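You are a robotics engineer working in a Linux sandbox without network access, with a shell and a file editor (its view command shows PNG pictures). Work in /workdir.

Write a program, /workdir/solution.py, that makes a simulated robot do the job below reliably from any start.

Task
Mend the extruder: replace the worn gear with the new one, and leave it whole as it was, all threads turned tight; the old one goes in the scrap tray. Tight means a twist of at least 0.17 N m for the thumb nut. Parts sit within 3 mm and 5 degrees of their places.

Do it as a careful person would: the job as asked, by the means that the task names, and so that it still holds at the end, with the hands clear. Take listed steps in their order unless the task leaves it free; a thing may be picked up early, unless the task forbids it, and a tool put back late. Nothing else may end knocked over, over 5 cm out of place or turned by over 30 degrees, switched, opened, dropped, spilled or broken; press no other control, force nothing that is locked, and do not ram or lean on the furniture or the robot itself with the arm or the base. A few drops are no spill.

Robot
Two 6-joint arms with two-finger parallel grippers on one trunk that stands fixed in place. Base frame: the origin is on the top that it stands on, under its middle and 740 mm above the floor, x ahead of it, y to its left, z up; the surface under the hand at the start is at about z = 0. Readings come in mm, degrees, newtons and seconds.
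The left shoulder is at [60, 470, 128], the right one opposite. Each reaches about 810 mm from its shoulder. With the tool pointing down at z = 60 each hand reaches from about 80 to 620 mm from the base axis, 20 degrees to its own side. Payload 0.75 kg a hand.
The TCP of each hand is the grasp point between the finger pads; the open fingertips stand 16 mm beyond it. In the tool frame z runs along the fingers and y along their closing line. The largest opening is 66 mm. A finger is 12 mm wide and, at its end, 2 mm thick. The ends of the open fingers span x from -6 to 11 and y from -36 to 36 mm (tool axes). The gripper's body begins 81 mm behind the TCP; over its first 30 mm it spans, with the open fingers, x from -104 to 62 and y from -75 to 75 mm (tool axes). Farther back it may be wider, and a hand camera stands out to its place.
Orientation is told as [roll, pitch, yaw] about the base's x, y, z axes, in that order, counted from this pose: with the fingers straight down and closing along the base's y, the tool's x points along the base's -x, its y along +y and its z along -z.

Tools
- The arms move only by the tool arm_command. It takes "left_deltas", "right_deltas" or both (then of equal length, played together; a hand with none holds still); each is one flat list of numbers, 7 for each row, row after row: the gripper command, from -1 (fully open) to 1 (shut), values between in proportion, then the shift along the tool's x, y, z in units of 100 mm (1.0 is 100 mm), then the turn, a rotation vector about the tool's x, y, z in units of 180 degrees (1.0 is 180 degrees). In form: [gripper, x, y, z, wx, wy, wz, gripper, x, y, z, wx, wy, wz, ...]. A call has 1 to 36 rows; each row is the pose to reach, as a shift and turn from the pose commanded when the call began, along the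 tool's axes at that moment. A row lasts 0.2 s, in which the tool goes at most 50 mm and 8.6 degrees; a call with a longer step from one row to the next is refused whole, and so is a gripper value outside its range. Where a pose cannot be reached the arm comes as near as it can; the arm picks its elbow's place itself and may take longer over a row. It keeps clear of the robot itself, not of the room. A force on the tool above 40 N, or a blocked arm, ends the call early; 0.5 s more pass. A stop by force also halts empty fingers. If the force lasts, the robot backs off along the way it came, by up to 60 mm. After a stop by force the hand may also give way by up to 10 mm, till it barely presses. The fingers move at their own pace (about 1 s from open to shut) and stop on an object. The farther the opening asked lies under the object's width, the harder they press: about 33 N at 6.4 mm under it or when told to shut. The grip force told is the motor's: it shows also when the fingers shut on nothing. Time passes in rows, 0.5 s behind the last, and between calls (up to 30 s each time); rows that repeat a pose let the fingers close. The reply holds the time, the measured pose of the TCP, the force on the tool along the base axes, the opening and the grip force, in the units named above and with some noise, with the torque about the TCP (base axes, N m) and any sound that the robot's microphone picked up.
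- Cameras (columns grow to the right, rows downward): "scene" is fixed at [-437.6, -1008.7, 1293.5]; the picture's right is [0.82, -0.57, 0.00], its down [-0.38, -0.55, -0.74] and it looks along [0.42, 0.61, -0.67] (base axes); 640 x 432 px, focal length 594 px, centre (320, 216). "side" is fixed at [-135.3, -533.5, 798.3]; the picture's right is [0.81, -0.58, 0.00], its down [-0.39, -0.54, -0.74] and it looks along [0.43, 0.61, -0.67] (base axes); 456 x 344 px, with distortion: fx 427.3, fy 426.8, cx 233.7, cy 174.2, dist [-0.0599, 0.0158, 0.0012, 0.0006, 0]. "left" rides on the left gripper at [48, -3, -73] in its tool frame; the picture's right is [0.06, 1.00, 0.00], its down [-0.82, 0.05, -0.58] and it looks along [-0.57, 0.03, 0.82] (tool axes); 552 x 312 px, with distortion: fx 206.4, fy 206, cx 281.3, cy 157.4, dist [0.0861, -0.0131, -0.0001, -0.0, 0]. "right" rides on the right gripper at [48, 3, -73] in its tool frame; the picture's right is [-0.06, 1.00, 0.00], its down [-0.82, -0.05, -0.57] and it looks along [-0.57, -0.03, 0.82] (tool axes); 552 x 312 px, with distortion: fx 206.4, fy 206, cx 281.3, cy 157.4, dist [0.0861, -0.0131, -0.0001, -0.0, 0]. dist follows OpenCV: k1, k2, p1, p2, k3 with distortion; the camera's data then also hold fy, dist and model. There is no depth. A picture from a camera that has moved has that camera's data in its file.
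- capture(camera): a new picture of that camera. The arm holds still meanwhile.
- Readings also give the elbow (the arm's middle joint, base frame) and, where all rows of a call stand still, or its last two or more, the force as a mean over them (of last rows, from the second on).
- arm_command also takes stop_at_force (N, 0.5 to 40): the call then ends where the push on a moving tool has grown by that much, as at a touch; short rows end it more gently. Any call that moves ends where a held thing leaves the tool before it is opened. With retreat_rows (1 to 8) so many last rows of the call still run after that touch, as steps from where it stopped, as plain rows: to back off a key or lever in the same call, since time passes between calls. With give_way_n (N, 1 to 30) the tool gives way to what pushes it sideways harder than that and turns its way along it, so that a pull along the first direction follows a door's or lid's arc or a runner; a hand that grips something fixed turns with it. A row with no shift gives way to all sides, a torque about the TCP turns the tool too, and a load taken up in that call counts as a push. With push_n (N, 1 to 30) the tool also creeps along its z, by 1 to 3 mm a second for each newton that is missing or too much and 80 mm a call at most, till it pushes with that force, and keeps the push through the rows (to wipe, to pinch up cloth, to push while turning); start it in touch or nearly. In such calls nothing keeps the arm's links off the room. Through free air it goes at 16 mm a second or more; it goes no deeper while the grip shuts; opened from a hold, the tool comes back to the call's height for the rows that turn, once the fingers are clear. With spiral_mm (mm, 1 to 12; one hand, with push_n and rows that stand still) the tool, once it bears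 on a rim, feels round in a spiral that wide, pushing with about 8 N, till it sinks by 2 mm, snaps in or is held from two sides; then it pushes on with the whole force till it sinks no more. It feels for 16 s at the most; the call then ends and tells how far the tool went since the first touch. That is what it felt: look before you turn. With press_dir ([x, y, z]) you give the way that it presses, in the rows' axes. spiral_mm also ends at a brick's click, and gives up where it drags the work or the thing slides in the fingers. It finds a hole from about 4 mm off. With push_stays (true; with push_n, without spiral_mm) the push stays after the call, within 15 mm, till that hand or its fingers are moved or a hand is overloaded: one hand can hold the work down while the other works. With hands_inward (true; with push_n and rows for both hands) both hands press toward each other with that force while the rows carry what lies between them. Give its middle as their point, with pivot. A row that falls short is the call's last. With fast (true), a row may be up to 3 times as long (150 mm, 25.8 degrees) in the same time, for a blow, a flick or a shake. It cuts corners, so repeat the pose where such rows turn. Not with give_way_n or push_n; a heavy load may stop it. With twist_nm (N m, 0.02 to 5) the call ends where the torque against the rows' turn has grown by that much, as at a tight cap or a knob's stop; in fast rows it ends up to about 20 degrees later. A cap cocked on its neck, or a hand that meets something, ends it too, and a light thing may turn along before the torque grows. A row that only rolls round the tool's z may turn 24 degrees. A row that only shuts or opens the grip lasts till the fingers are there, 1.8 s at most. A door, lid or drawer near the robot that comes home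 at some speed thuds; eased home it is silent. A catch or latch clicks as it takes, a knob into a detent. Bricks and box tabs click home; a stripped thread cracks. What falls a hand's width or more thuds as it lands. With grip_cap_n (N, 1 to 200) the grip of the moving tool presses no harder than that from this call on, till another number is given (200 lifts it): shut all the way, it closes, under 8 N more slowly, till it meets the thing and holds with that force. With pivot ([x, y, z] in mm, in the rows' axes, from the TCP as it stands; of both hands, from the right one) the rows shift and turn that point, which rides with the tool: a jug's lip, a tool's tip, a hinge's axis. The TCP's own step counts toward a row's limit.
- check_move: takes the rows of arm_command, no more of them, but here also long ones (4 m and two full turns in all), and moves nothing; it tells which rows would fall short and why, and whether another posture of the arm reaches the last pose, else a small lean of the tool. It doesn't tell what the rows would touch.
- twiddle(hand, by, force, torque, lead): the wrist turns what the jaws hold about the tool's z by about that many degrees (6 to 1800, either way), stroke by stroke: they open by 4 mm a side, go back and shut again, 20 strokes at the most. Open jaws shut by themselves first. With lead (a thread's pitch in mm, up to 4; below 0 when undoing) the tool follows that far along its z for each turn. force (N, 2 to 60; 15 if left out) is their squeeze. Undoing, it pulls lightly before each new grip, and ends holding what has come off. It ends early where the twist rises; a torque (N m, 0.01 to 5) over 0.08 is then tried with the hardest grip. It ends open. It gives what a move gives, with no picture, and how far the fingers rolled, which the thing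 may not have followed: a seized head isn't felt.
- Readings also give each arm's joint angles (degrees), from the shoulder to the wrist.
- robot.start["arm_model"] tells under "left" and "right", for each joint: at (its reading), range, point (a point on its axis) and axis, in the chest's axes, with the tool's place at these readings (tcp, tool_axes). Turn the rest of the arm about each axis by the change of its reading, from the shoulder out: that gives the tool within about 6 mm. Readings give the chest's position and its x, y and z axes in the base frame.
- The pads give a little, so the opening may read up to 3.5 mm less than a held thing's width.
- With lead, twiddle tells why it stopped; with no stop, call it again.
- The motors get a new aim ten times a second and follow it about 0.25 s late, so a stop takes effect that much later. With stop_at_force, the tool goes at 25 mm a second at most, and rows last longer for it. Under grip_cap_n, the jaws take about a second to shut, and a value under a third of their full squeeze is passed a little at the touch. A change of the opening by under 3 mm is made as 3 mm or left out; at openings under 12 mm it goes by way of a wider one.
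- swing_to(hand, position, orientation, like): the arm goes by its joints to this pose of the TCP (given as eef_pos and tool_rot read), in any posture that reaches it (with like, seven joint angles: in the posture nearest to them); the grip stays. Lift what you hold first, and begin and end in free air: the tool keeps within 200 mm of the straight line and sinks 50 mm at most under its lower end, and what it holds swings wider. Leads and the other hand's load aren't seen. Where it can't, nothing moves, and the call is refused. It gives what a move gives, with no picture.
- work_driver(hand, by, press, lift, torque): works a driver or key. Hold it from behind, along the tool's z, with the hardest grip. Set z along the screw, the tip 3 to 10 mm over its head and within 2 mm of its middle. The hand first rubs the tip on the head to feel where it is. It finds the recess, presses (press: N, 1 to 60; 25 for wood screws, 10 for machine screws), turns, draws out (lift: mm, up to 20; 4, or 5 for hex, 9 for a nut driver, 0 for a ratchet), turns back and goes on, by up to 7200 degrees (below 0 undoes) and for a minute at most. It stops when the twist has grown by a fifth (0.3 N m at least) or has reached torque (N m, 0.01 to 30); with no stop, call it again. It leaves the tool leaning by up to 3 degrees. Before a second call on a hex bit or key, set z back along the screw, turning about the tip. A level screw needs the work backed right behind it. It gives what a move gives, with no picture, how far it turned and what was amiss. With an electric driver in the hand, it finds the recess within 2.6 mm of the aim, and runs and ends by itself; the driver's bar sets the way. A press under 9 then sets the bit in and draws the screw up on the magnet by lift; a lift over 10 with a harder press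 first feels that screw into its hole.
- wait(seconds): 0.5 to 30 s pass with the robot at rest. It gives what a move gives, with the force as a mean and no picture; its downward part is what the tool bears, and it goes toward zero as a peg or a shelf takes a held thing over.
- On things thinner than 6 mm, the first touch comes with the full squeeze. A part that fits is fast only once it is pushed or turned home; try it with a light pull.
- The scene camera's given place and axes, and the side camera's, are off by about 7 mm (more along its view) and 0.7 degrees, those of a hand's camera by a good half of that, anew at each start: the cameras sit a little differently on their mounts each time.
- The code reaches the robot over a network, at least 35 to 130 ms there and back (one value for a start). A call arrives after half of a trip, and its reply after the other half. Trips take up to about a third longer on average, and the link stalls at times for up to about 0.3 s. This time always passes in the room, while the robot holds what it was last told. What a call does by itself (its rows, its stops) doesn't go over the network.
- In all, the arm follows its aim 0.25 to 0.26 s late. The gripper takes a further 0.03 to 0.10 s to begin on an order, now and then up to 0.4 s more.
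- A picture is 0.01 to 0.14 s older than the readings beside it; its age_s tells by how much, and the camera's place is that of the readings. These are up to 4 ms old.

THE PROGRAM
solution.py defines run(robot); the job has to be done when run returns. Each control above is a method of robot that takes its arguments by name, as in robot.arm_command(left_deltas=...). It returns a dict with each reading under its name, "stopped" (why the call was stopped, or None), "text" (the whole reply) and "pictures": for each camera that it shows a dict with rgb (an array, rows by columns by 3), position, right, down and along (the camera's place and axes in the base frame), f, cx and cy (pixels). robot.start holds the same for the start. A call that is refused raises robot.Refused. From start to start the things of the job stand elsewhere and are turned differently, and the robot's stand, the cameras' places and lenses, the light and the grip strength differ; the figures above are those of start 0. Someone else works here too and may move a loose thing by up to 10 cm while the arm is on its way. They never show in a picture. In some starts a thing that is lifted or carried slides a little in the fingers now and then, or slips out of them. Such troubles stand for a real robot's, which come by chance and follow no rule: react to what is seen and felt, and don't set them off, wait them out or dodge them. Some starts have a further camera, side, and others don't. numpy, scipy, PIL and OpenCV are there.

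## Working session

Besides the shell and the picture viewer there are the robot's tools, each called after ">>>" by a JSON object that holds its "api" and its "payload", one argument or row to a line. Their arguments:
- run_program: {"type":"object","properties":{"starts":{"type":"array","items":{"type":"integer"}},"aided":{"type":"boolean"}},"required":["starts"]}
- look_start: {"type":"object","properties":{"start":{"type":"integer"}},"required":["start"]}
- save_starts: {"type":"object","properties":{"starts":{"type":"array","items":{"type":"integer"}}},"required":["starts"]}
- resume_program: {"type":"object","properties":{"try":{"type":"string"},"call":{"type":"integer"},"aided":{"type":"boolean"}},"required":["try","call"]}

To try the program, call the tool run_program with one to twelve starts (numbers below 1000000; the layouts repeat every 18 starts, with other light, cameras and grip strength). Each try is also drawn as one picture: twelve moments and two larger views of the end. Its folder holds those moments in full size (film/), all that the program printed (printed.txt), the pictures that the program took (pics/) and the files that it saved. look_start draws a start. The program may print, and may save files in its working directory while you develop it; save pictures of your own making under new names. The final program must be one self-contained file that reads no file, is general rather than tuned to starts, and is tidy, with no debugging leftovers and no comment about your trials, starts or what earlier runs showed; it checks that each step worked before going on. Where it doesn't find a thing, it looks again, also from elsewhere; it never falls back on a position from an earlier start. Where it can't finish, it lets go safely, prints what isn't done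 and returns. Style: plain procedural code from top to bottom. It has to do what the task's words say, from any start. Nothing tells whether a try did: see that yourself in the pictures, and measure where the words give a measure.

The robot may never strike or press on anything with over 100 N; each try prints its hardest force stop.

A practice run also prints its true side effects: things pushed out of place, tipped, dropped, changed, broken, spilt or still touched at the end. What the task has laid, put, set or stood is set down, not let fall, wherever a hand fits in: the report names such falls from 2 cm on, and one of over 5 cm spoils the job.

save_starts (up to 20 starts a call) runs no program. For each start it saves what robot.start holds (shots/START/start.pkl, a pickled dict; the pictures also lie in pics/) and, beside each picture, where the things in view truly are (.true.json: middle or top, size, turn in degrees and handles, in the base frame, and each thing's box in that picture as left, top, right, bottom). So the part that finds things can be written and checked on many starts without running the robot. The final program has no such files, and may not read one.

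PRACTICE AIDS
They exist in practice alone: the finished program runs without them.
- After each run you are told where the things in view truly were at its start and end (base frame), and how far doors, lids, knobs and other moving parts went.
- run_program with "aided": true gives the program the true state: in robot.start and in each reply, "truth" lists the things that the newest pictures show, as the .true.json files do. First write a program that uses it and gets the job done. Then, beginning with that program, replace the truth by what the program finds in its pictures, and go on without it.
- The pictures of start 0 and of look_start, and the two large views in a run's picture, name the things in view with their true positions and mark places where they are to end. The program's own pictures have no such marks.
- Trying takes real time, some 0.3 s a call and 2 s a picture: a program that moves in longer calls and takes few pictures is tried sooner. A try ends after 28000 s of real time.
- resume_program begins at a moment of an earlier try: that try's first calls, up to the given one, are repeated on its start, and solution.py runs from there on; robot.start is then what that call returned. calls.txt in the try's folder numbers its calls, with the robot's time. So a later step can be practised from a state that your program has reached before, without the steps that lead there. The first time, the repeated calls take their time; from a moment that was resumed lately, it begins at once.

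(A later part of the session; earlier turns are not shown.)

```bash
cd /workdir; cat dev/job.py
```

```text
# ---------------------------------------------------------------- room for the hands

SHOULDER = {"left": np.array([60.0, 470.0]), "right": np.array([60.0, -470.0])}
REACH = 550.0  # from the shoulder, with the tool pointing down
SAFE = 132.0  # a height at which the fingertips clear the extruder
PAD = 3.0  # from the tool's axis to the middle of the fingertips
LEAN = 38.0  # the most that the tool may lean near the table

def other(hand):
    return "left" if hand == "right" else "right"

def stretch(hand, T):
    return np.linalg.norm(T[..., :2, 3] - SHOULDER[hand], axis=-1)

def nearest(T):
    return min(SIDE, key=lambda hand: stretch(hand, T))

def hand_for(T):
    """The hand that does most of the work, unless that place is far for it and nearer for the other."""
    main = nearest(pose("extruder"))
    return main if stretch(main, T) < 530 else nearest(T)

def wrist(hand, T):
    """How far the wrist is rolled from its middle when the tool points down."""
    out = T[..., :2, 3] - SHOULDER[hand]
    angle = np.arctan2(-T[..., 1, 0], -T[..., 0, 0]) - np.arctan2(out[..., 1], out[..., 0])
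    return (np.degrees(angle) + 180) % 360 - 180

def heights(skip, fixtures=True):
    """How high things stand over each cell of the table. The fixtures are the leaflet and the robot."""
    H = S.leaflet * fixtures
    for place, radius, height in (((0, 0), 50, 70), ((0, 0), 32, 900), (SHOULDER["left"], 115, 300),
                                  (SHOULDER["right"], 115, 300)):
        H = np.maximum(H, fixtures * height * (np.linalg.norm(GRID - place, axis=2) < radius))
    for name, thing in S.thing.items():
        if name not in skip and thing.state in ("loose", "fitted", "perched"):
            T = pose(name)
            xy = (GRID - T[:2, 3]) @ T[:2, :2]
            for s in thing.shape:
                H = np.maximum(H, (T[2, 3] + s["z"][1]) * inside(s, xy))
    return H.astype(np.float32)

def widened(H, mm):
    size = 2 * int(round(mm / CELL)) + 1
    return cv2.dilate(H, cv2.getStructuringElement(cv2.MORPH_ELLIPSE, (size, size)))

def hand_points(opening):
    """Points on the fingers, the camera and the underside of the gripper's body."""
    box = lambda x0, x1, y, up: [(a, b, TIP - up) for a in np.linspace(x0, x1, int((x1 - x0) / 12) + 2)
                                 for b in np.linspace(-y, y, int(y / 6) + 2)]
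    points = box(-104, 62, 75, 97) + box(-104, 62, 75, 130) + box(30, 65, 25, 76) + box(-50, 50, 50, 220)
    for up in (0, 15, 30, 45, 60, 80):
        points += box(-3 - 0.4 * up, 10 + 0.2 * up, opening / 2 + 3 + 0.5 * up, up)
    return np.array(points)

def underside(name):
    rim = np.vstack([outline(s, np.array([0, 0, 500.0]), 8)[0] for s in S.thing[name].shape]) * [1, 1, 0]
    return np.vstack([rim, rim / 2])

def placed(poses, points):
    return np.einsum("nij,kj->nki", poses[:, :3, :3], points) + poses[:, None, :3, 3]

def room(poses, points, H):
    """For each pose of the tool, by how many mm its points clear all that stands."""
    P, clear = placed(poses, points), np.zeros(len(poses))
    for margin in (4, 9, 15, 22, 30):
        wide = widened(H, margin)[cell(P[..., :2])]
        clear[((wide == 0) | (P[..., 2] > wide + min(margin, 12))).all(1)] = margin
    return clear

def jaws_round(hand, name):
    return min(max(S.thing[name].opening, width(hand) + 13), 66)

def lean_of(hold):
    """By how much the tool leans, about its closing line, when the held part is upright."""
    return np.degrees(np.arctan2(hold[0, 2], -hold[2, 2]))

def free_spot(hand, name, shared):
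    """A pose on the table for the held part, as near upright as can be; a shared one is in reach of both hands."""
    part = S.thing[name]
    base = inv(part.hold)
    if part.makeshift:
        lean = lean_of(part.hold)
        lean -= 180 * np.sign(lean) * (abs(lean) > LEAN + part.makeshift + 1)
        base = frame(DOWN) @ frame(spin([0, np.clip(lean, -LEAN, LEAN), 0]))
    base = frame(spin([0, 0, -heading(base)]) @ base[:3, :3])
    base = raised(base, -bottom(name, base @ part.hold))
    xy = GRID[::5, ::5].reshape(-1, 2)
    xy = xy[(xy[:, 0] > 95) & (np.abs(np.linalg.norm(xy - SHOULDER[hand], axis=1) - 370) < REACH - 370)]
    tools = np.array([flat(0, 0, 0, yaw) @ base for yaw in range(0, 360, 30)])[None].repeat(len(xy), 0)
    tools[..., :2, 3] = xy[:, None]
    tools = tools.reshape(-1, 4, 4)
    both = stretch(other(hand), tools) < REACH
    cost = np.linalg.norm(tools[:, :2, 3] - home(name)[:2, 3], axis=1) + 0.4 * np.abs(wrist(hand, tools))
    cost += 2 * np.maximum(stretch(hand, tools) - 470, 0) + 3 * np.maximum(170 - np.hypot(*tools[:, :2, 3].T), 0)
    cost += 1000 * (np.abs(wrist(hand, tools)) > 140)
    cost += 1000 * ~both + 2 * np.maximum(stretch(other(hand), tools) - 500, 0) if shared else 120 * both
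    order = np.argsort(cost)[:6000]
    points = np.vstack([hand_points(jaws_round(hand, name)), carry(part.hold, underside(name))])
    clear = room(tools[order], points, heights([name]))
    for k in order[np.argsort(cost[order] + 15 * (30 - clear) + 2000 * (clear == 0))]:
        if reachable(hand, tools[k]) and reachable(hand, raised(tools[k], 60)):
            log('   spot', name, tools[k][:2, 3], 'wrist', wrist(hand, tools[k]), 'clear', clear[order == k], 'cost', cost[k])
            return tools[k] @ part.hold
    raise Again(f"there is no place to set the {name} down")

def grip(name, yaw):
    """The tool's pose on a part. The thin cover is taken deeper where there is room under it."""
    part = S.thing[name]
    tip = -3.5 if name == "cover" and part.state != "loose" else part.tip
    return pose(name) @ upright(0, 0, tip, yaw) @ flat(-PAD if part.period else 0, 0, 0)

def grip_yaw(hand, name):
    """The best yaw of the tool on a part. One that can't be taken from straight above counts as askew from now on."""
    part = S.thing[name]
    yaws = np.array(part.yaws if part.period or part.state != "loose" else range(0, 360, 15))
    tools = np.array([grip(name, yaw) for yaw in yaws])
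    cost = np.abs(wrist(hand, tools)) + 1000 * (np.abs(wrist(hand, tools)) > 165)
    if part.state != "loose":
        return yaws[cost.argmin()]
    cost += 10 * (30 - room(tools, hand_points(part.opening), heights([name, tray_under(pose(name))])))
    if part.period or name == "knob":
        cost += np.abs(wrist(hand, home(name) @ inv(pose(name)) @ tools)) + 200 * ~np.isin(yaws, part.yaws)
    for k in np.argsort(cost):
        if reachable(hand, tools[k]):
            return yaws[k]
    leave_askew(name)
    raise Again(f"the {name} can't be taken from above")

# ---------------------------------------------------------------- moving about and looking

def travel(hand, T, alone=True):
    """Park the other arm and go to a pose over all that stands. A held part is carried no higher than it must."""
    if alone:
        rest(other(hand))
    name, A = held_by(hand), tool(hand)
    g = gap(A, T)
    if np.hypot(*g[:2]) < 10 and abs(g[5]) < 15:
        return move(hand, T, 12)
    g[5] = (heading(T) - heading(A) + 180) % 360 - 180
    g[5] += 360 * round((wrist(hand, T) - wrist(hand, A) - g[5]) / 360)
    t = np.linspace(0, 1, int(max(np.hypot(*g[:2]) / 5, abs(g[5]) / 4)) + 2)
    lean_from, lean_to = (flat(0, 0, 0, -heading(B)) @ frame(B[:3, :3]) for B in (A, T))
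    swung = gap(lean_from, lean_to)
    at = lambda k: flat(*(A[:3, 3] + k * g[:3]), heading(A) + k * g[5]) @ part_way(lean_from, swung, k)
    path = np.array([at(k) for k in t])
    points = hand_points(width(hand))
    if name:
        points = np.vstack([points, carry(S.thing[name].hold, underside(name))])
    P = placed(path, points)
    under = np.clip(widened(heights([name]), 16)[cell(P[..., :2])], 18, 220)
    z = path[:, 2, 3] + (under + 20 - P[..., 2]).max(1)
    z = z if name else np.maximum(z, np.maximum(path[:, 2, 3], SAFE + TIP))
    rise(hand, z[0] - 8)
    z[0], z[-1] = max(z[0], tool(hand)[2, 3]), max(z[-1], T[2, 3])
    z = (z - 12 * np.abs(np.arange(len(z))[:, None] - np.arange(len(z)))).max(1)
    rise(hand, z[0] - 14)
    steps = np.hypot(np.hypot(*g[:2]) * t[1], np.diff(z)) / (12 if name else 30)
    rows = np.r_[0, np.cumsum(np.maximum(steps, abs(g[5]) * t[1] / 7.5))]
    ks = np.r_[np.interp(np.linspace(0, rows[-1], int(rows[-1]) + 2), rows, t), 1]
    play(hand, [aim_for(hand, raised(at(k), np.interp(k, t, z) - at(k)[2, 3])) for k in ks])
    if z[-1] > T[2, 3] + 3:
        move(hand, T, 12 if name else 18)

def rest(hand):
    T = upright(250, 330 * SIDE[hand], 250, 0)
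    if np.linalg.norm(gap(tool(hand), T)[:3]) > 30:
        travel(hand, T, False)

def hover(hand, xy, tip_z, yaw, back):
    """Look at a place from some mm behind it, or from as near as reach and room allow."""
    out = xy - back * spin([0, 0, yaw])[:2, 0] - SHOULDER[hand]
    far = np.clip(np.linalg.norm(out), 190, np.sqrt(595 ** 2 - (max(tip_z, SAFE) + 88) ** 2))
    tools = np.array([upright(*(SHOULDER[hand] + unit(out) * k), tip_z, yaw) for k in np.arange(far, 180, -20)])
    tools[:, 0, 3] = np.maximum(tools[:, 0, 3], 130)
    clear = np.minimum(room(tools, hand_points(66), heights([])), 22)
    T = raised(tools[clear.argmax()], 0 if clear.any() else max(SAFE - tip_z, 0))
    travel(hand, T @ flat(0, 0, 0, wrist(hand, T) - np.clip(wrist(hand, T), -160, 160)))
    return look(hand)

def fixed_views(pictures):
    return [(make_view(pictures[name]), camera_frame(pictures[name])) for name in S.fixed]

def overview():
    """Fresh pictures from the fixed cameras, with the arms out of the way."""
    for hand in SIDE:
        rest(hand)
    return fixed_views({name: S.robot.capture(camera=name)["pictures"][name] for name in S.fixed})

def views_for(hand, name):
    """Hand pictures that may show a thing: where it was, where the fixed cameras suggest, then all over."""
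    back = 20 if name == "extruder" else 65 if "tray" in name else 35
    if S.thing[name].state != "unseen":
        xy = pose(name)[:2, 3]
        yaw = yaw_of(pose(name)) + 90 if name == "extruder" else 0
        yaw += 180 * (abs(wrist(hand, upright(*xy, 0, yaw))) > 140)
        for turn in (0, 80, -80, 180):
            yield hover(hand, xy, 175, yaw + turn, back)
    found, visited = [item for view, cam in overview() for item in guesses(view, cam, name)], []
    for score, T in sorted(found, key=lambda item: -item[0]):
        if score > 0.2 and len(visited) < 3 and all(np.linalg.norm(gap(T, A)[:2]) > 50 for A in visited):
            visited.append(T)
            yield hover(hand_for(T), T[:2, 3], 150, 0, back)
    for hand, side in SIDE.items():
        for x, y in ((250, 330), (220, 180), (220, 30)):
            for yaw in (0, -90, 90):
                yield hover(hand, np.array([x, y * side]), 200, yaw, 0)

def size_up(name, sights, place):
    """Look from three sides at a patch that may be a fallen part. Tells whether it is."""
    part, hand = S.thing[name], hand_for(flat(*place))
    for turn in (90, -90, 0):
        towards = pose("extruder")[:2, 3] - place[:2]
        tip_z = max(place[2] + 45, widened(heights([], False), 70)[cell(place[:2])] + 15)
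        view = hover(hand, place[:2], tip_z, np.degrees(np.arctan2(towards[1], towards[0])) + turn, 25)
        observe(view, "extruder")
        sights.append(evidence(view, name))
        place = likeliest_place(sights, name)[1]
    share, T = how_it_lies(sights[1:], name, place)
    log('   lies', share, T[:3, 3], 'tilt', np.degrees(np.arccos(T[2, 2])))
    if share < 0.5:
        return False
    floor, play = TRAY_FLOOR if tray_under(T) else 0.0, inv(home(name)) @ T
    lay(name, T, 4, 3, floor)
    if T[2, 2] > 0.98 and np.hypot(*play[:2, 3]) < 3 and -3 < play[2, 3] < part.entry:
        part.state, part.play = "perched", flat(0, 0, max(play[2, 3], 0))
    elif T[2, 2] < 0.98 or abs(T[2, 3] - floor) > 4.5 or stretch(nearest(T), T) > 575 or not observe(view, name):
        part.state, part.lie = "askew", inv(pose("extruder")) @ T
    return True

def find(hand, name):
    """Make sure by a hand's camera where a thing stands, searching farther and farther afield."""
    thing, tried = S.thing[name], []
    for view in views_for(hand, name):
        if thing.state == "lost":
            observe(view, "extruder")
            if gauge(view, name, np.arange(0, thing.entry + 3, 4)):
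                return
            thing.state, sight = "lost", evidence(view, name)
            score, place = likeliest_place([sight], name, tried)
            log('   patch', score, place)
            if score > 0.15:
                tried.append(place)
                if size_up(name, [sight], place):
                    return
            if score > 0.15 or name in ("knob", "nut A", "nut B"):
                continue
        if thing.seen_by and observe(view, name) or search(view, name):
            return
        if name == "extruder":
            loosen(S.arm[view["hand"]].slots[:6], ARM_DOUBT[:6])
    if name in BODIES:
        thing.state, thing.seen_by = "lost", set()
    raise Again(f"the {name} is nowhere to be seen")

def make_sure(name):
    """Find the extruder and this thing again if there is reason to doubt their places. Right a part that is askew."""
    for n in ("extruder", name):
        thing = S.thing[n]
        for _ in range(4):
            if thing.state == "askew":
                pick_up(n)
                if passable(n, thing.hold):
                    turn_over(n)
            if thing.state in SIDE and thing.makeshift:
                lower(thing.state, n, free_spot(thing.state, n, False))
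                thing.state = "lost"
            if thing.state in ("unseen", "lost", "loose") and not thing.seen_by:
                for hand in SIDE:
                    if not held_by(hand) and thing.state == "lost":
                        open_to(hand, min(width(hand) + 25, 66))
                find(hand_for(pose(n)), n)
        if thing.state == "askew":
            raise Again(f"the {n} doesn't come to lie upright")

def get_to_know(hand, name):
    """Each arm has errors of its own, so a thing that only the other hand has seen gets a look from afar."""
    if hand not in S.thing[name].seen_by:
        find(hand, name)
    if hand not in S.thing[name].seen_by:
        raise Again(f"the {hand} hand doesn't make out the {name}")

def survey():
    """Find the extruder and the trays, first roughly and then well, and the leaflet that stands behind them."""
    S.fixed = [name for name in ("scene", "side") if name in S.robot.start["pictures"]]
    for hand in SIDE:
        rise(hand, 235, 25)
    views = overview() + fixed_views(S.robot.start["pictures"])
    for name in ("extruder", "scrap tray", "spares tray"):
        score, T = max((item for view, cam in views for item in guesses(view, cam, name)), key=lambda item: item[0])
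        log('   rough', name, score, T[:2, 3], yaw_of(T))
        if score > 0.25:
            lay(name, T, 20, 6)
    make_sure("extruder")
    hand, aligned = hand_for(pose("extruder")), []
    for turn in (45, 90):
< truncated lines 297-408 >
...ips, [(a, b * opening / 2, TIP - up) for a in (-2, 9) for b in (-1, 1) for up in range(0, 30, 3)])
    for s in BODIES[name]["slabs"]:
        fit &= ~(inside(s, P[..., :2]) & (P[..., 2] > s["z"][0]) & (P[..., 2] < s["z"][1])).any(1)
    grips, points, H = grips[fit], hand_points(opening), heights([name, tray_under(T)])
    P = placed(T @ grips, points)
    free = (P[..., 2] > np.maximum(widened(H, 3)[cell(P[..., :2])] - 1.5, min(bottom(name, T), 4)) + 0.5).all(1)
    return zip(grips[free], cost[fit][free] - np.minimum(room(T @ grips[free], points, H), 15))

def passable(name, hold):
    """Whether a part that is held so is upside down, with its first hold free for the other hand."""
    return hold[2, 2] > 0.85 and carry(hold, BODIES[name]["holds"][0][:3])[0] < -35

def makeshift_grip(name):
    """The hand, its pose and the hold that best let a part that lies askew be righted, or else moved into the open."""
    T = pose(name)
    bother = lambda hand, G: 0.1 * abs(wrist(hand, T @ G)) + 25 * (hand != hand_for(T)) - 80 * passable(name, inv(G))
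    options = [(cost + bother(hand, G), hand, G, hold)
               for hold in BODIES[name]["holds"] for G, cost in ways_to_take(name, *hold) for hand in SIDE]
    for _, hand, G, hold in sorted(options, key=lambda option: option[0]):
        if all(reachable(hand, T @ G @ flat(0, 0, -back)) for back in (0, 60)):
            log('   makeshift', hand, hold[:4], 'lean', lean_of(inv(G)), 'slant', np.degrees(np.arccos(-(T @ G)[2, 2] * .9999)))
            return hand, G, hold[3], hold[5]
    raise Again(f"the {name} lies where it can't be taken")

def pick_up(name):
    """Take a part that lies askew in whatever way it can be taken."""
    part = S.thing[name]
    try:
        for hand in SIDE:
            rest(hand)
        hand, G, across, part.makeshift = makeshift_grip(name)
        get_to_know(hand, "extruder")
        S.arm[hand].grip = 1 - min(across + 17, 66) / 33
        travel(hand, pose(name) @ G @ flat(0, 0, -60))
        for back in (25, 3):
            _, share, T = climb([evidence(snap(hand), name)], name, pose(name), (4, 2, 1, 0.5), level=True)
            log('   refit', share, gap(pose(name), T)[:2])
            if np.linalg.norm(gap(pose(name), T)) > 15:
                raise Again(f"the {name} is not where it was")
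            T = T if share > 0.4 else pose(name)
            part.lie = inv(pose("extruder")) @ T
            move(hand, T @ G @ flat(0, 0, -back), 8)
        settle(hand, T @ G, 1, 1.5, 4)
        log('   miss', gap(tool(hand), T @ G)); snap(hand)
        shut_on(hand, name, across)
    except Again:
        lose(name)
        raise
    part.state, part.hold = hand, inv(G)
    if np.linalg.norm(off_home(name)) < 30:
        draw_off(hand, name)
    shift(hand, 30, 4)

def swing(hand, degrees):
    """Swing the tool about the wrist."""
    T = tool(hand) @ flat(0, 0, -200)
    for part in np.linspace(0, degrees, 16)[1:].reshape(3, 5):
        play(hand, [aim_for(hand, T @ frame(spin([0, a, 0])) @ flat(0, 0, 200)) for a in part])

def turn_over(name):
    """Pass a part that is held upside down to the other hand, which takes it from its upper side."""
    part, raised_hands = S.thing[name], []
    giver, taker, (*end, across, _, _) = part.state, other(part.state), BODIES[name]["holds"][0]
    get_to_know(taker, "extruder")
    try:
        for hand in (giver, taker):
            point = (250, 20 * SIDE[hand], 290) if hand == giver else carry(pose(name), end)
            T = flat(*point, -90 * SIDE[hand]) @ frame(DOWN) @ frame(spin([0, -70, 0])) @ flat(-PAD, 0, 11 - TIP)
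            wrist_there = T @ flat(0, 0, -240 if hand == taker else -200)
            travel(hand, wrist_there @ frame(spin([0, 70, 0])) @ flat(0, 0, 200), hand == giver)
            raised_hands.append(hand)
            swing(hand, -70)
        open_to(taker, 66)
        move(taker, T @ flat(0, 0, -40), 10)
        snap(taker)
        move(taker, T, 8)
        settle(taker, T, 2, 2, 3)
        snap(taker)
        shut_on(taker, name, across)
        part.state, part.hold = taker, inv(tool(taker)) @ pose(name)
        open_to(giver, 66)
    finally:
        for hand in sorted(raised_hands, key=lambda hand: hand == part.state):
            move(hand, tool(hand) @ flat(0, 0, -40), 10)
            swing(hand, np.degrees(np.arccos(-tool(hand)[2, 2])))
    rest(giver)

def lower(hand, name, T):
    """Lower the held part till it touches, let go and draw back."""
    part, floor = S.thing[name], bottom(name, T)
    over = lambda: min(bottom(name, pose(name)), tips(hand)[2]) - floor
    travel(hand, raised(T @ inv(part.hold), 38))
    observe_held(look(hand), name)
    move(hand, raised(T @ inv(part.hold), 18), 10)
    settle(hand, raised(T @ inv(part.hold), 8), 2.5, 2, 4)
    for _ in range(4):
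        shift(hand, -over() - 10, 3, stop_at_force=3)
        if over() < 2:
            break
    log('   down', pose(name)[:3, 3], over())
    lay(name, pose(name), 2, 3, floor)
    open_to(hand, jaws_round(hand, name))
    rise(hand, tool(hand)[2, 3] + 50, 8)

def set_down(hand, name, T):
    lower(hand, name, T)
    observe(look(hand), name)
    make_sure(name)

def fetch(hand, name):
    """Get a part into this hand, by way of the other and the table if it is out of reach."""
    part = S.thing[name]
    if part.state not in SIDE:
        take(hand if stretch(hand, pose(name)) < REACH else nearest(pose(name)), name)
    if part.state == other(hand):
        set_down(other(hand), name, free_spot(other(hand), name, True))
        take(hand, name)

# ---------------------------------------------------------------- the thumb nuts

STROKE, STROKE_RISE = 270.0, 0.6  # one roll of the wrist, and how far it moves a nut along its stud
THREAD = 5.2  # how far a nut rises till it is free
TIGHT, TIGHT_ENOUGH = 0.295, 0.23  # as read: the wrist's own friction is in them

def grip_nut(hand, name, roll_to):
    """Open, wind the wrist back, see how high the nut stands and shut on it squarely. Tells that height."""
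    part = S.thing[name]
    open_to(hand, part.opening)
    roll(hand, wrist(hand, tool(hand)) - roll_to)
    view = look(hand)
    confirm(view, "extruder")
    gauge(view, name, [part.play[2, 3]])
    height = float(np.clip(part.play[2, 3], 0, THREAD + 1))
    part.play = flat(0, 0, height)
    settle(hand, home(name) @ upright(0, 0, max(height + 1.5, 4), heading(inv(home(name)) @ tool(hand))), 0.8, 1, 5)
    shut_on(hand, name, part.width)
    loosen(S.thing["extruder"].slots, [0.7, 0.7, 0.5])
    return height

def unscrew(hand, name):
    part = S.thing[name]
    reach_for(hand, name)
    counted = part.play[2, 3]
    for _ in range(18):
        height = grip_nut(hand, name, -STROKE / 2)
        roll(hand, -STROKE, STROKE_RISE)
        counted += STROKE_RISE
        part.play = flat(0, 0, min(height + STROKE_RISE, THREAD))
        if counted > THREAD + 0.7 and height > THREAD - 1.6:
            part.play = flat(0, 0, THREAD)
            return lift(hand, name)
    raise Again(f"the {name} doesn't come loose")

def twist_home(hand, name):
    """Turn a seated nut on by small steps, each grip on another part of its knurl. Tells the torque that it bore."""
    best, before = 0.0, pose("extruder")
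    for k in range(8):
        grip_nut(hand, name, STROKE / 2 - 13 * k)
        felt = []
        while len(felt) < 5 and best < TIGHT:
            roll(hand, 3.5)
            felt.append(S.robot.wait(seconds=1.0)[hand + "_moment"][2])
            best = max(best, sum(felt[-2:]) / 2)
        log('   felt', felt)
        if not 0.11 < best < TIGHT or abs(gap(before, pose("extruder"))[5]) > 6:
            break
    return best

def tighten(hand, name):
    """Run a nut that sits on its stud down, then turn it till it resists well above what is asked."""
    part = S.thing[name]
    for _ in range(16):
        height = grip_nut(hand, name, STROKE / 2)
        part.play = flat(0, 0, max(height - STROKE_RISE, 0))
        snug = roll(hand, STROKE, -STROKE_RISE, 22 if height > 1.6 else 9, twist_nm=0.15)["stopped"]
        if snug and twist_home(hand, name) > TIGHT_ENOUGH:
            return open_to(hand, part.opening)
    raise Again(f"the {name} doesn't get tight")

# ---------------------------------------------------------------- fitting parts

def off_home(name):
    return carry(inv(home(name)), pose(name)[:3, 3])

def tooth_phase(view, name):
    """Where the teeth of the held gear lie, in degrees of its own frame."""
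    angles = np.radians(np.arange(0, 360, 1.0))
    rim = np.c_[22.6 * np.cos(angles), 22.6 * np.sin(angles), np.full(360, 8.0)]
    uv = pixels(view["pic"], plane(carry(inv(camera(view["hand"])) @ pose(name), rim)))[None]
    light, shown = sample(view["log"], uv)[0].mean(1), sample(view["free"], uv)[0] > 0.99
    light = light - gaussian_filter1d(light, 5, mode="wrap")
    wave = (light * np.exp(30j * angles))[shown].sum()
    log('   phase', np.degrees(np.angle(wave)) / 30, abs(wave) / np.abs(light[shown]).sum())
    return np.degrees(np.angle(wave)) / 30

def feel_down(hand, name, goal):
    """Lower the held part in small steps. Tells whether it got onto all its pins."""
    stalls = 0
    while off_home(name)[2] > S.thing[name].deep and stalls < 4:
        height = off_home(name)[2]
        coax(hand, goal(height - 1.5))
        stalls = stalls + 1 if off_home(name)[2] > height - 0.3 else 0
        log('   at', off_home(name))
    return stalls < 4

def insert(hand, name):
    """Bring the held part over its pins, down to its seat, and let go."""
    part, turn = S.thing[name], 0.0
    goal = lambda height: raised(home(name), height) @ flat(0, 0, 0, turn) @ inv(part.hold)
    if not part.period and (name != "knob" or abs(wrist(hand, goal(0))) > 130):
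        yaw = min(part.yaws, key=lambda a: abs(wrist(hand, home(name) @ upright(0, 0, 0, a))))
        turn = yaw - heading(inv(part.hold))
    travel(hand, goal(part.entry + 22))
    view = look(hand)
    confirm(view, "extruder")
    if name == "new gear":
        turn += (6 - tooth_phase(view, name) - turn + 6) % 12 - 6
    settle(hand, goal(part.entry + 7), 1, 1.5, 5)
    confirm(look(hand), "extruder")
    settle(hand, goal(part.entry + 2), 0.5, 0.8, 8)
    confirm(look(hand), "extruder")
    on_stud = lambda: "nut" in name and off_home(name)[2] < 9
    if not feel_down(hand, name, goal) and not on_stud():
        log('   stalled', off_home(name)); snap(hand)
        if name == "new gear" and off_home(name)[2] < 11:
            wiggle = (2, 4, 6, 4, 2, 0, -2, -4, -6, -4, -2, 0)
            play(hand, [S.arm[hand].aim @ flat(0, 0, 0, a) for a in wiggle], push_n=2)
        else:
            press(hand, 6, spiral_mm=3)
    for newtons in (20, 25) if name == "knob" else (2,) if "nut" in name else (4, 8):
        if not on_stud() and (off_home(name)[2] > 1.5 or newtons in (4, 20)):
            press(hand, newtons)
    loosen(S.thing["extruder"].slots, [1, 1, 1])
    log('   seat', off_home(name))
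    if off_home(name)[2] > 2.5 and not on_stud():
        draw_off(hand, name)
        raise Again(f"the {name} doesn't go down to its seat")
    let_go(hand, name, "perched")
    if "nut" in name:
        part.play = flat(0, 0, THREAD)

def inspect(hand, name):
    """Look whether a part that was let go sits in its place."""
    part = S.thing[name]
    rise(hand, SAFE + TIP - 8, 8)
    open_to(hand, 66)
    view = look(hand)
    confirm(view, "extruder")
    if not gauge(view, name, [0]) and not gauge(view, name, np.arange(0, part.entry + 3, 4)):
        lose(name)
        raise Again(f"the {name} is not to be seen in its place")
    if part.play[2, 3] > 2 or np.abs(turn_of(part.play)).max() > 3.5:
        raise Again(f"the {name} doesn't sit right")
    part.state, part.play = "fitted", flat(*part.play[:2, 3], 0) if part.period else np.eye(4)

# ---------------------------------------------------------------- the job

def take_off(name):
    part = S.thing[name]
    make_sure(name)
    if part.state in ("fitted", "perched"):
        (unscrew if "nut" in name else take)(hand_for(home(name)), name)
    if part.state in SIDE:
        set_down(part.state, name, free_spot(part.state, name, False))

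def scrap(name):
    part, hand = S.thing[name], nearest(pose("scrap tray"))
    make_sure(name)
    get_to_know(hand, "scrap tray")
    fetch(hand, name)
    set_down(hand, name, flat(*pose("scrap tray")[:2, 3], TRAY_FLOOR, -heading(inv(part.hold))))
    if tray_under(pose(name)) != "scrap tray":
        raise Again(f"the {name} is not in the scrap tray")

def put_on(name):
    part, hand = S.thing[name], hand_for(home(name))
    make_sure(name)
    get_to_know(hand, "extruder")
    if part.state == "perched" and "nut" in name:
        reach_for(hand, name)
    elif part.state != "perched" or part.play[2, 3] > 2 or np.abs(turn_of(part.play)).max() > 3.5:
        fetch(hand, name)
        insert(hand, name)
    elif np.linalg.norm(gap(tool(hand), home(name))[:2]) > 30:
        hover(hand, home(name)[:2, 3], SAFE, yaw_of(home(name)) + 90, 0)
    if "nut" in name:
        tighten(hand, name)
    inspect(hand, name)

def clear_hands():
    for hand in SIDE:
        if held_by(hand):
            set_down(hand, held_by(hand), free_spot(hand, held_by(hand), False))
        rest(hand)

def let_go_below():
    """The last resort: lower what a hand holds onto whatever is under it, open and draw back."""
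    for hand in SIDE:
        if held_by(hand):
            shift(hand, -tips(hand)[2], 4, stop_at_force=10)
            lose(held_by(hand))
            open_to(hand, min(width(hand) + 13, 66))
        rise(hand, SAFE + TIP)

def attempt(step, *what):
    """Try a step till it works. Tells what went wrong last if it never does."""
    for _ in range(8):
        try:
            for hand in SIDE:
                if S.arm[hand].grip > 0.99 and not held_by(hand):
                    open_to(hand, width(hand) + 12)
            step(*what)
            checkpoint((step.__name__ + "_" + "".join(what)).replace(" ", ""))
            return None
        except (Again, S.robot.Refused, np.linalg.LinAlgError) as error:
            trouble = str(error)
            log('!!', trouble)
            checkpoint(f"again_{int(S.now['time'])}")
    return trouble

def run(robot):
    begin(robot)
    plan = [("find the extruder and the trays", survey)]
    plan += [(f"take the {name} off", take_off, name) for name in ("knob", "nut A", "nut B", "cover", "lever")]
    plan += [("put the worn gear in the scrap tray", scrap, "worn gear")]
    plan += [(f"fit the {name}", put_on, name) for name in ("new gear", "lever", "cover", "nut A", "nut B", "knob")]
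    for k, (_, *step) in enumerate(plan):
        trouble = attempt(*step)
        if trouble:
            print(f"Stopped because {trouble}. Not done:", ", ".join(words for words, *_ in plan[k:]))
            break
    if attempt(clear_hands) and attempt(let_go_below):
        print("Not done: the hands are not clear")
```

```bash
cd /workdir; sed -n 290,412p dev/job.py
```

```text
        score, T = max((item for view, cam in views for item in guesses(view, cam, name)), key=lambda item: item[0])
        log('   rough', name, score, T[:2, 3], yaw_of(T))
        if score > 0.25:
            lay(name, T, 20, 6)
    make_sure("extruder")
    hand, aligned = hand_for(pose("extruder")), []
    for turn in (45, 90):
        view = hover(hand, pose("extruder")[:2, 3], SAFE, yaw_of(pose("extruder")) + turn, 0)
        confirm(view, "extruder")
        aligned.append((view, camera(hand)))
    for view, cam in views:
        score, T = min(guesses(view, cam, "extruder")[:2], key=lambda item: abs(gap(item[1], pose("extruder"))[5]))
        error = gap(T, pose("extruder"))[:2]
        aligned.append((view, frame(p=[*error, 0]) @ cam if score > 0.25 and np.linalg.norm(error) < 40 else cam))
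    score, T = find_leaflet(aligned)
    log('   leaflet', score, T[:2, 3], yaw_of(T))
    S.leaflet = leaflet_heights(T) * (score > 0.7)
    for name in ("scrap tray", "spares tray"):
        make_sure(name)
    lay("new gear", pose("spares tray"), 25, 5, TRAY_FLOOR)

# ---------------------------------------------------------------- taking and setting down

def confirm(view, name, surely=False):
    """Give the step up if a picture shows that a thing is no longer in its place."""
    if held_by(view["hand"]):
        observe_held(view, held_by(view["hand"]))
    seen = observe(view, name)
    if seen is False or surely and not seen:
        S.thing[name].seen_by.clear()
        raise Again(f"the {name} is not where it was")

def reach_for(hand, name):
    """Bring the open fingers round a part, looking on the way."""
    part = S.thing[name]
    subject, part.makeshift = name if part.state == "loose" else "extruder", 0
    over = part.entry + 12 if subject == "extruder" else part.shape[-1]["z"][1] - part.tip + 18
    rest(other(hand))
    get_to_know(hand, subject)
    yaw = grip_yaw(hand, name)
    S.arm[hand].grip = 1 - part.opening / 33
    travel(hand, raised(grip(name, yaw), over + (20 if subject == "extruder" else 45)))
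    confirm(look(hand), subject, True)
    move(hand, raised(grip(name, yaw), over), 10)
    confirm(look(hand), subject)
    settle(hand, raised(grip(name, yaw), over - 5), 1.5, 3)
    confirm(look(hand), subject)
    shift(hand, gap(tool(hand), grip(name, yaw))[2] + 3)
    confirm(look(hand), subject)
    settle(hand, grip(name, yaw), 0.8, 0.7)
    miss = gap(tool(hand), grip(name, yaw))
    if np.abs(miss[:2]).max() > 2.5 or not -2.5 < miss[2] < 4:
        S.thing[subject].seen_by.clear()
        if subject == name and "out of reach" in S.now["text"]:
            leave_askew(name)
        raise Again(f"the fingers can't get round the {name}")

def shut_on(hand, name, across):
    part, opening = S.thing[name], width(hand)
    ease(hand)
    open_to(hand, 0)
    if abs(width(hand) - across) > (4 if part.makeshift else 2.5):
        open_to(hand, opening)
        if part.state not in SIDE:
            lose(name)
        raise Again(f"the fingers didn't shut on the {name} as they should")
    part.across = width(hand)

def lift(hand, name):
    """Draw the gripped part straight up, off the table or its pins."""
    part, start = S.thing[name], tool(hand)[2, 3]
    hold = inv(tool(hand)) @ pose(name)
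    square = round(heading(inv(hold)) / 90) * 90 if part.period else heading(inv(hold))
    pinned, part.state = part.state != "loose", hand
    part.gripped = part.hold = frame(upright(0, 0, 0, square)[:3, :3].T, hold[:3, 3] * [1, 0, 1])
    if pinned:
        loosen(S.thing["extruder"].slots, [1, 1, 1])
        draw_off(hand, name)
    rise(hand, max(start + 18, tool(hand)[2, 3] + 6), 5)
    observe_held(look(hand), name)

def draw_off(hand, name):
    """Raise the held part till it is off its pins, but let go rather than lift the extruder by it."""
    part = S.thing[name]
    for _ in range(8):
        missing = part.entry + 3 - off_home(name)[2]
        if missing < 0:
            return
        shift(hand, min(missing + 3, 6 if "nut" in name else 15), 2.5)
        if S.now[hand + "_wrist_force"][2] < (-11.5 if "nut" in name else -15):
            break
    move(hand, tool(hand), 5)
    let_go(hand, name, "perched")
    raise Again(f"the {name} doesn't come off")

def let_go(hand, name, state):
    """Open the fingers on a part that sits on its pins."""
    part = S.thing[name]
    part.play = flat(0, 0, max(off_home(name)[2], 0))
    part.state = state
    open_to(hand, jaws_round(hand, name))

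def take(hand, name):
    reach_for(hand, name)
    shut_on(hand, name, S.thing[name].width)
    lift(hand, name)

def ways_to_take(name, x, y, z, across, yaws, tilt):
    """Poses of the tool on one hold of a part that lies askew, in the part's frame, and what speaks against each."""
    T, opening = pose(name), min(across + 17, 66)
    ways = [(yaw, lean, depth) for yaw in yaws for lean in range(-180, 180, 10) for depth in (0, 2, 4, 7)]
    grips = np.array([flat(x, y, z, yaw) @ frame(DOWN) @ frame(spin([0, lean, 0])) @ frame(p=[-PAD, 0, depth - TIP])
                      for yaw, lean, depth in ways])
    _, lean, depth = np.abs(ways).T
    slant = np.degrees(np.arccos(np.clip(-(T @ grips)[:, 2, 2], -1, 1)))
    cost = np.where(lean > LEAN + tilt, 400 - lean, np.maximum(lean - LEAN, 0)) + 0.3 * slant + 0.1 * lean - 3 * depth
    cost += 0.3 * np.hypot(x, y)
    fit = (slant < LEAN + 8) & ((lean <= LEAN + tilt) | (lean > 150 - LEAN))
    P = placed(grips, [(a, b * opening / 2, TIP - up) for a in (-2, 9) for b in (-1, 1) for up in range(0, 30, 3)])
    for s in BODIES[name]["slabs"]:
        fit &= ~(inside(s, P[..., :2]) & (P[..., 2] > s["z"][0]) & (P[..., 2] < s["z"][1])).any(1)
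    grips, points, H = grips[fit], hand_points(opening), heights([name, tray_under(T)])
    P = placed(T @ grips, points)
```

```bash
cd /workdir; sed -n 586,760p runs/043_start91/log.txt | cut -c1-230
```

```text
  v94 extruder ok good 0.93 n 122 sur 0.6 d [-0.1 -0.1  0.1 -0.1  0.   0.1]
  v94 lever ok good 0.89 n 72 sur 0.7 d [-0.2 -0.1  1.  -0.7 -0.3  0.2]
   play [-0.2 -0.2  1. ] [-0.7 -0.3  0.2]
== put_on_lever 692.6
696.6 l [-145.3 -110.9  130.8] F [ 5.1 -6.2  1.2] Mz -0.03 q6 73 w 65.8   
698.2 l [-144.9 -110.    73.1] F [-0.1 -0.8  4.5] Mz 0.02 q6 73 w 65.8   
  v95 cover ok good 0.99 n 118 sur 0.9 d [ 0.4  0.5 -0.3  0.   0.   0.1]
700.3 l [-145.6 -109.8   27.3] F [ 0.5 -0.8  5.4] Mz -0.08 q6 73 w 65.8   
  v96 cover NO good 0.00 n 0 sur 0.0 d [-0.  0. -0.  0.  0.  0.]
  v96 cover NO good 0.00 n 0 sur 0.1 d [-0.1  0.3 -0.   0.   0.   0.1]
!! the cover is not where it was
== again_700 700.3
703.9 l [-146.8 -114.4  121.1] F [ 1.1  0.  -6.4] Mz 0.01 q6 74 w 65.8   
704.9 l [-146.6 -114.7  127.1] F [ 1.7 -0.1 -6. ] Mz 0.03 q6 74 w 65.8   
707.0 l [-117.6 -139.3  170.9] F [ 0.2 -0.4 -5.2] Mz 0.0 q6 51 w 65.8   
  v97 cover ok good 1.00 n 82 sur 0.2 d [-0.8 -0.5 -0.1  0.   0.   0.4]
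  v97 cover ok good 0.81 n 68 sur 0.2 d [ 0.9  0.5 -0.  -0.  -0.   0.4]
  v97 cover NO good 0.00 n 0 sur 0.0 d [ 0. -0.  0.  0.  0.  0.]
  v97 cover NO good 0.00 n 0 sur 0.0 d [-0.  0. -0.  0.  0.  0.]
  v97 cover NO good 0.43 n 15 sur 0.5 d [-4.1 -0.4  0.  -0.  -0.   0.5]
  v97 cover NO good 0.48 n 14 sur 0.3 d [-2.6  0.4 -0.   0.   0.   0.6]
  v97 cover ok good 1.00 n 82 sur 0.2 d [-0.8 -0.5 -0.1  0.   0.   0.4]
   check left [182.2 370.6  16.6] left hand would fall short: row 4, 5, 6, 7, 8 (row 4: the arm would meet the robot's body; short by 8.0 mm and 1.0 degrees; no clear posture reaches t
   check left [177.  367.5  16.6] left hand would fall short: row 4, 5, 6, 7, 8 (row 4: the arm would meet the robot's body; short by 8.0 mm and 7.0 degrees; no clear posture reaches t
!! the cover can't be taken from above
== again_707 707.0
710.6 l [-177.3 -127.3  248.6] F [-6.  2. -6.] Mz 0.01 q6 35 w 65.8   
   makeshift left (50, 0, 3, 36) lean 19.999999999999996 slant 20.015735949237364
714.5 l [-194.4 -165.9  132.6] F [ 1.5 -0.4  1.5] Mz -0.02 q6 -22 w 52.8   
716.3 l [-192.5 -165.2   60.2] F [ 1.3 -0.2  4.1] Mz 0.03 q6 -20 w 52.8   
  v98 snap ok good 0.00 n 0 sur 0.0 d [0. 0. 0. 0. 0. 0.]
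   refit 0.9721578387708094 [-1.   0.5]
718.5 l [-193.2 -176.1   26.6] F [ 0.6 -0.3  5.1] Mz 0.07 q6 -20 w 52.8   
  v99 snap ok good 0.00 n 0 sur 0.0 d [0. 0. 0. 0. 0. 0.]
   refit 0.9352701382549891 [ 0.  -0.5]
720.2 l [-193.3 -181.7    6.4] F [ 0.6 -1.1  6.5] Mz 0.1 q6 -19 w 52.9   
721.4 l [-195.3 -183.3    5.6] F [ 1.5 -7.  21.3] Mz 0.22 q6 -19 w 53.3   
722.7 l [-196.7 -184.2    5.7] F [  2.2 -11.7  28.1] Mz 0.27 q6 -19 w 53.6   
   miss [-2.7  5.8 -3.9  1.   0.5  0.4]
  v100 snap ok good 0.00 n 0 sur 0.0 d [0. 0. 0. 0. 0. 0.]
723.9 l [-201.7 -187.2    6.7] F [-0.7 -1.3  1.4] Mz 0.05 q6 -18 w 53.1   
725.5 l [-203.9 -187.8    6.8] F [-1.3  0.6 -0.6] Mz -0.08 q6 -18 w 0.0   
727.0 l [-204.9 -188.     7.1] F [-2.4  2.2  0.8] Mz -0.06 q6 -18 w 53.2   
!! the fingers didn't shut on the cover as they should
== again_727 727.0
728.5 l [-205.  -188.     7.2] F [ 0.8 -0.4  0.4] Mz -0.01 q6 -18 w 65.9   
729.7 r [259.1 371.  250.1] F [1.4 1.7 3.4] Mz -0.03 q6 35 w 54.7   
733.4 l [-206.9 -191.8  126. ] F [ 0.4 -1.7 -5.3] Mz -0.07 q6 -23 w 65.9   
736.0 l [-122.3 -167.9  176.9] F [ 0.5  0.5 -5.9] Mz 0.02 q6 49 w 65.9   
737.1 l [-121.5 -166.3  176.5] F [ 3.6 -2.2  4.8] Mz -0.04 q6 49 w 65.9   
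  v101 extruder ok good 0.76 n 87 sur 0.8 d [-0.2 -0.4 -0.6 -0.   0.1 -0.1]
  v101 cover NO good 0.16 n 7 sur 0.6 d [-0.  -0.  -4.9  1.4  0.2 -0. ]
   play [0. 0. 0.] [0. 0. 0.]
   patch 0.6332345837410419 [155. 360.  20.]
739.5 l [ -94.7 -170.   193. ] F [-0.7  3.5 -5.1] Mz 0.04 q6 68 w 65.9   
741.2 l [ -92.5 -165.3  134.1] F [ 1.7 -0.3  4.6] Mz 0.02 q6 68 w 65.9   
  v102 extruder ok good 0.63 n 52 sur 1.1 d [ 0.5  0.3  0.   0.1  0.  -0. ]
  v102 extruder ok good 0.68 n 56 sur 0.5 d [ 0.6  0.4 -0.2  0.   0.  -1.1]
744.0 l [ -94.3 -169.   172.1] F [ 1.2 -1.3 -5.7] Mz 0.01 q6 68 w 65.9   
745.1 l [ -94.1 -169.1  177.4] F [ 1.2 -1.8 -5.9] Mz 0.02 q6 68 w 65.9   
751.0 l [-146.3 -166.9  183.8] F [ 0.9 -1.6  4.6] Mz 0.01 q6 -128 w 65.9   
752.5 l [-145.5 -165.2  134.9] F [ 0.2 -0.2  4.1] Mz -0.06 q6 -128 w 65.9   
  v103 extruder ok good 0.69 n 67 sur 2.2 d [ 1.5 -0.  -0.7 -0.1 -0.  -0.1]
  v103 extruder ok good 0.60 n 58 sur 0.8 d [ 1.5 -0.2 -0.4  0.   0.   0.1]
755.3 l [-145.9 -167.2  170.9] F [ 2.1  0.  -5.7] Mz -0.02 q6 -128 w 65.9   
756.4 l [-146.1 -167.2  177.5] F [ 0.2 -1.6 -5. ] Mz 0.01 q6 -128 w 65.9   
759.8 l [-138.8 -165.2  165.8] F [0.2 1.1 4.2] Mz -0.01 q6 -35 w 65.9   
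761.1 l [-138.1 -165.2  134.9] F [-0.3 -0.8  4.1] Mz 0.0 q6 -35 w 65.9   
  v104 extruder ok good 0.77 n 139 sur 0.7 d [ 0.1  0.1 -0.  -0.  -0.1  0.1]
   fits [(15978, 0), (15975, 0), (15963, 0), (15961, 1), (15960, 0), (15872, 178), (15867, 178), (15824, 178), (13050, 178), (13044, 179)]
   lies 0.821001126865099 [179.4 376.3  -0.5] tilt 0.13102466857486558
  v104 cover ok good 1.00 n 42 sur 0.1 d [-0.1 -0.5  0.   0.   0.  -0.2]
   check left [182.  377.7  16.6] left hand would fall short: row 4, 5, 6, 7, 8 (row 4: the arm would meet the robot's body; short by 14.0 mm and 12.0 degrees; no clear posture reaches
   check left [177.2 374.   16.6] left hand would fall short: row 4, 5, 6, 7, 8 (row 4: the arm would meet the robot's body; short by 14.0 mm and 6.0 degrees; no clear posture reaches 
!! the cover can't be taken from above
== again_761 761.1
775.6 l [-138.4 -167.3  155.3] F [ 0.6 -1.  -5.6] Mz 0.02 q6 -35 w 65.9   
776.7 l [-138.7 -167.3  162.1] F [-0.3 -0.5 -4.8] Mz -0.04 q6 -35 w 65.9   
780.0 l [-179.2 -127.9  247.8] F [-4.3  2.1 -5.6] Mz -0.02 q6 35 w 65.9   
!! the cover lies where it can't be taken
== again_780 780.0
781.7 l [-179.2 -127.7  248.1] F [-3.4  1.8 -5.7] Mz -0.03 q6 35 w 65.9   
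782.7 r [258.7 371.2 250.4] F [1.7 2.  2.2] Mz -0.06 q6 35 w 65.8   
784.9 l [-131.3 -165.2  179.4] F [ 3.8 -3.3  3.5] Mz -0.03 q6 46 w 65.9   
785.9 l [-130.6 -164.6  175.2] F [ 4.5 -2.3  4.3] Mz -0.02 q6 46 w 65.9   
  v105 extruder ok good 0.86 n 89 sur 1.7 d [-0.8  0.6 -0.2  0.1  0.   0.1]
  v105 cover NO good 0.26 n 6 sur 0.5 d [-0.   0.  10.4 -0.  -0.6  0.1]
   play [0. 0. 0.] [0. 0. 0.]
   patch 0.6369600358055512 [220. 400.   8.]
788.6 l [-196.4 -180.7  161.8] F [-1.1 -0.5  4. ] Mz 0.02 q6 21 w 65.9   
789.9 l [-195.7 -179.1  132.2] F [0.6 0.8 5.3] Mz 0.0 q6 21 w 65.9   
  v106 extruder ok good 0.61 n 40 sur 1.2 d [ 0.7 -0.2 -0.3 -0.1 -0.  -0. ]
  v106 extruder ok good 0.58 n 38 sur 0.3 d [ 0.9 -0.6 -0.   0.   0.  -0. ]
792.3 l [-196.1 -180.7  155.7] F [ 0.8 -0.8 -4.9] Mz 0.05 q6 21 w 65.9   
793.4 l [-196.2 -180.7  161.7] F [ 1.7 -1.1 -6.7] Mz 0.0 q6 21 w 65.9   
799.3 l [-213.2 -182.5  142.7] F [-0.6 -1.6  4.5] Mz 0.0 q6 -161 w 65.9   
800.3 l [-213.9 -182.6  132.4] F [-0.1 -0.8  4. ] Mz -0.02 q6 -162 w 65.9   
  v107 extruder ok good 0.65 n 36 sur 0.6 d [ 0.4  0.  -0.3  0.  -0.   0. ]
  v107 extruder ok good 0.68 n 38 sur 0.5 d [ 0.4  0.1 -0.3  0.   0.   0.2]
802.6 l [-213.  -184.2  136.4] F [ 0.3 -0.9 -3.8] Mz -0.02 q6 -162 w 65.9   
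803.6 l [-212.9 -184.   140.7] F [ 1.1 -2.  -4.9] Mz -0.01 q6 -162 w 65.9   
807.3 l [-233.7 -198.7  181.9] F [-0.8 -1.   1.7] Mz -0.02 q6 -81 w 65.9   
808.8 l [-233.2 -197.   130.4] F [-0.2  0.3  4.1] Mz -0.03 q6 -80 w 65.9   
  v108 extruder ok good 0.80 n 134 sur 0.8 d [ 0.1  0.1  0.2 -0.1 -0.1  0. ]
   fits [(11980, 4), (11974, 4), (11973, 4), (11956, 4), (11947, 1), (11713, 175), (11712, 174), (11710, 176), (11697, 177), (11645, 175)]
   lies 0.7758705004133206 [179.3 377.   -1.1] tilt 4.96351226307682
  v108 cover ok good 0.97 n 85 sur 0.3 d [-0.2 -0.6  0.1 -0.  -0.   0.2]
   check left [181.8 378.1  16.6] left hand would fall short: row 4, 5, 6, 7, 8 (row 4: the arm would meet the robot's body; short by 15.0 mm and 13.0 degrees; no clear posture reaches
   check left [177.  374.5  16.6] left hand would fall short: row 4, 5, 6, 7, 8 (row 4: the arm would meet the robot's body; short by 18.0 mm and 6.0 degrees; no clear posture reaches 
!! the cover can't be taken from above
== again_808 808.8
824.3 l [-232.3 -200.3  172.9] F [ 1.4 -0.2 -5.6] Mz 0.01 q6 -80 w 65.9   
828.0 l [-179.  -127.9  248.3] F [-3.4  2.4 -5.4] Mz -0.01 q6 35 w 65.9   
   makeshift left (50, 0, 3, 36) lean 19.999999999999996 slant 20.015735949237364
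831.9 l [-203.1 -177.1  132.2] F [1.4 0.  1.4] Mz 0.02 q6 -19 w 53.1   
833.8 l [-200.6 -175.4   59.2] F [ 1.1 -0.3  4.2] Mz 0.06 q6 -18 w 53.1   
  v109 snap ok good 0.00 n 0 sur 0.0 d [0. 0. 0. 0. 0. 0.]
   refit 0.9659723292894385 [ 0.  -0.5]
835.9 l [-199.9 -186.4   27.1] F [-0.1 -1.9  4.5] Mz 0.08 q6 -17 w 53.1   
  v110 snap ok good 0.00 n 0 sur 0.0 d [0. 0. 0. 0. 0. 0.]
   refit 0.9178587274492979 [0.5 0. ]
837.6 l [-199.5 -192.1    5.9] F [ 0.1 -1.1 12.3] Mz 0.16 q6 -17 w 53.1   
839.0 l [-202.1 -193.3    5.3] F [-1.7 -6.3 20.8] Mz 0.15 q6 -17 w 53.8   
840.2 l [-206.7 -196.3    5.8] F [-0.9 -7.1 25.9] Mz 0.16 q6 -16 w 53.8   
841.5 l [-206.8 -196.7    6.1] F [  2.  -10.2  25.9] Mz 0.05 q6 -16 w 53.8   
842.8 l [-206.7 -196.8    6.1] F [  2.  -10.   26.2] Mz 0.1 q6 -16 w 53.8   
   miss [-3.3  2.  -4.2  0.4  0.7  0. ]
  v111 snap ok good 0.00 n 0 sur 0.0 d [0. 0. 0. 0. 0. 0.]
843.9 l [-211.1 -200.     6.8] F [-2.2  0.1  1.6] Mz 0.06 q6 -16 w 53.2   
845.4 l [-212.6 -200.5    7. ] F [-0.3  0.1  0.1] Mz 0.02 q6 -15 w 0.0   
847.0 l [-212.9 -200.6    7.1] F [-3.6  1.6  0.5] Mz -0.07 q6 -16 w 53.6   
!! the fingers didn't shut on the cover as they should
== again_847 847.0
848.1 l [-213.7 -200.6    7.3] F [-2.1  3.3  1.1] Mz -0.08 q6 -15 w 65.5   
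848.9 r [259.1 371.  249.9] F [0.  0.9 0.1] Mz -0.02 q6 35 w 65.8   
852.6 l [-214.3 -204.4  124.9] F [ 0.6  0.1 -5.5] Mz -0.06 q6 -20 w 65.7   
855.1 l [-129.8 -166.   176.8] F [ 1.5 -1.2 -4.7] Mz 0.0 q6 46 w 65.7   
856.2 l [-129.4 -164.9  175.5] F [ 4.8 -3.5  3.2] Mz -0.03 q6 47 w 65.7   
  v112 extruder ok good 0.82 n 84 sur 0.6 d [-0.2  0.4 -0.   0.1  0.  -0. ]
  v112 cover NO good 0.26 n 6 sur 0.5 d [-0.   0.  10.4 -0.  -0.5  0.1]
   play [0. 0. 0.] [0. 0. 0.]
   patch 0.632766388611032 [160. 365.  20.]
858.6 l [-105.2 -167.8  181.7] F [ 1.6 -1.8 -2.3] Mz -0.03 q6 63 w 65.7   
860.1 l [-104.5 -165.3  134.2] F [-0.8  0.   3.9] Mz 0.0 q6 63 w 65.7   
  v113 extruder ok good 0.61 n 48 sur 0.9 d [ 0.3  0.1  0.2  0.1  0.  -0. ]
  v113 extruder ok good 0.66 n 51 sur 0.4 d [ 0.5  0.3 -0.1 -0.   0.  -1. ]
862.9 l [-105.1 -168.1  171.9] F [ 0.6 -2.  -5.3] Mz 0.02 q6 63 w 65.7   
864.0 l [-105.5 -168.   178.2] F [-0.3 -2.1 -5.4] Mz 0.03 q6 63 w 65.7   
870.1 l [-158.  -168.6  180.1] F [ 0.8 -3.3  5. ] Mz 0.02 q6 -133 w 65.7   
871.6 l [-158.4 -166.7  133.7] F [-0.1  0.5  4.7] Mz -0.01 q6 -133 w 65.7   
  v114 extruder ok good 0.74 n 70 sur 1.4 d [ 0.9  0.3 -0.6  0.  -0.  -0. ]
874.4 l [-158.1 -169.3  172. ] F [ 1.2 -0.8 -5.1] Mz -0.05 q6 -133 w 65.7   
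875.5 l [-158.4 -169.4  178.2] F [ 0.8 -1.7 -6.3] Mz 0.02 q6 -133 w 65.7   
879.0 l [-156.1 -167.7  165.1] F [ 0.3 -0.8  4.3] Mz -0.09 q6 -43 w 65.7   
880.2 l [-156.2 -167.5  133.3] F [0.6 1.2 4.5] Mz -0.02 q6 -43 w 65.7   
  v115 extruder ok good 0.81 n 158 sur 1.6 d [ 0.4  0.4  0.3 -0.  -0.1  0. ]
   fits [(16953, 0), (16917, 3), (16902, 1), (16829, 179), (16806, 178), (16780, 177), (16777, 178), (13909, 1), (13892, 2), (13878, 2)]
   lies 0.8461945277785368 [180.3 385.4  -0.4] tilt 0.8575674774457119
  v115 cover ok good 1.00 n 46 sur 0.2 d [ 0.1 -0.4  0.1 -0.   0.  -0.1]
   check left [182.8 387.2  16.6] left hand would fall short: row 4, 5, 6, 7, 8 (row 4: the arm would meet the robot's body; short by 19.0 mm and 17.0 degrees; no clear posture reaches
   check left [178.4 383.1  16.6] left hand would fall short: row 4, 5, 6, 7, 8 (row 4: the arm would meet the robot's body; short by 18.0 mm and 7.0 degrees; no clear posture reaches 
!! the cover can't be taken from above
== again_880 880.2
892.9 l [-155.5 -168.5  157.1] F [ 1.3  0.  -5.8] Mz 0.01 q6 -42 w 65.7   
894.0 l [-155.2 -169.   162.2] F [ 1.8  0.2 -5.6] Mz 0.0 q6 -42 w 65.7   
897.3 l [-177.8 -129.1  247.4] F [-4.8  2.1 -5.7] Mz 0.01 q6 35 w 65.7   
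== clear_hands_ 897.3
```

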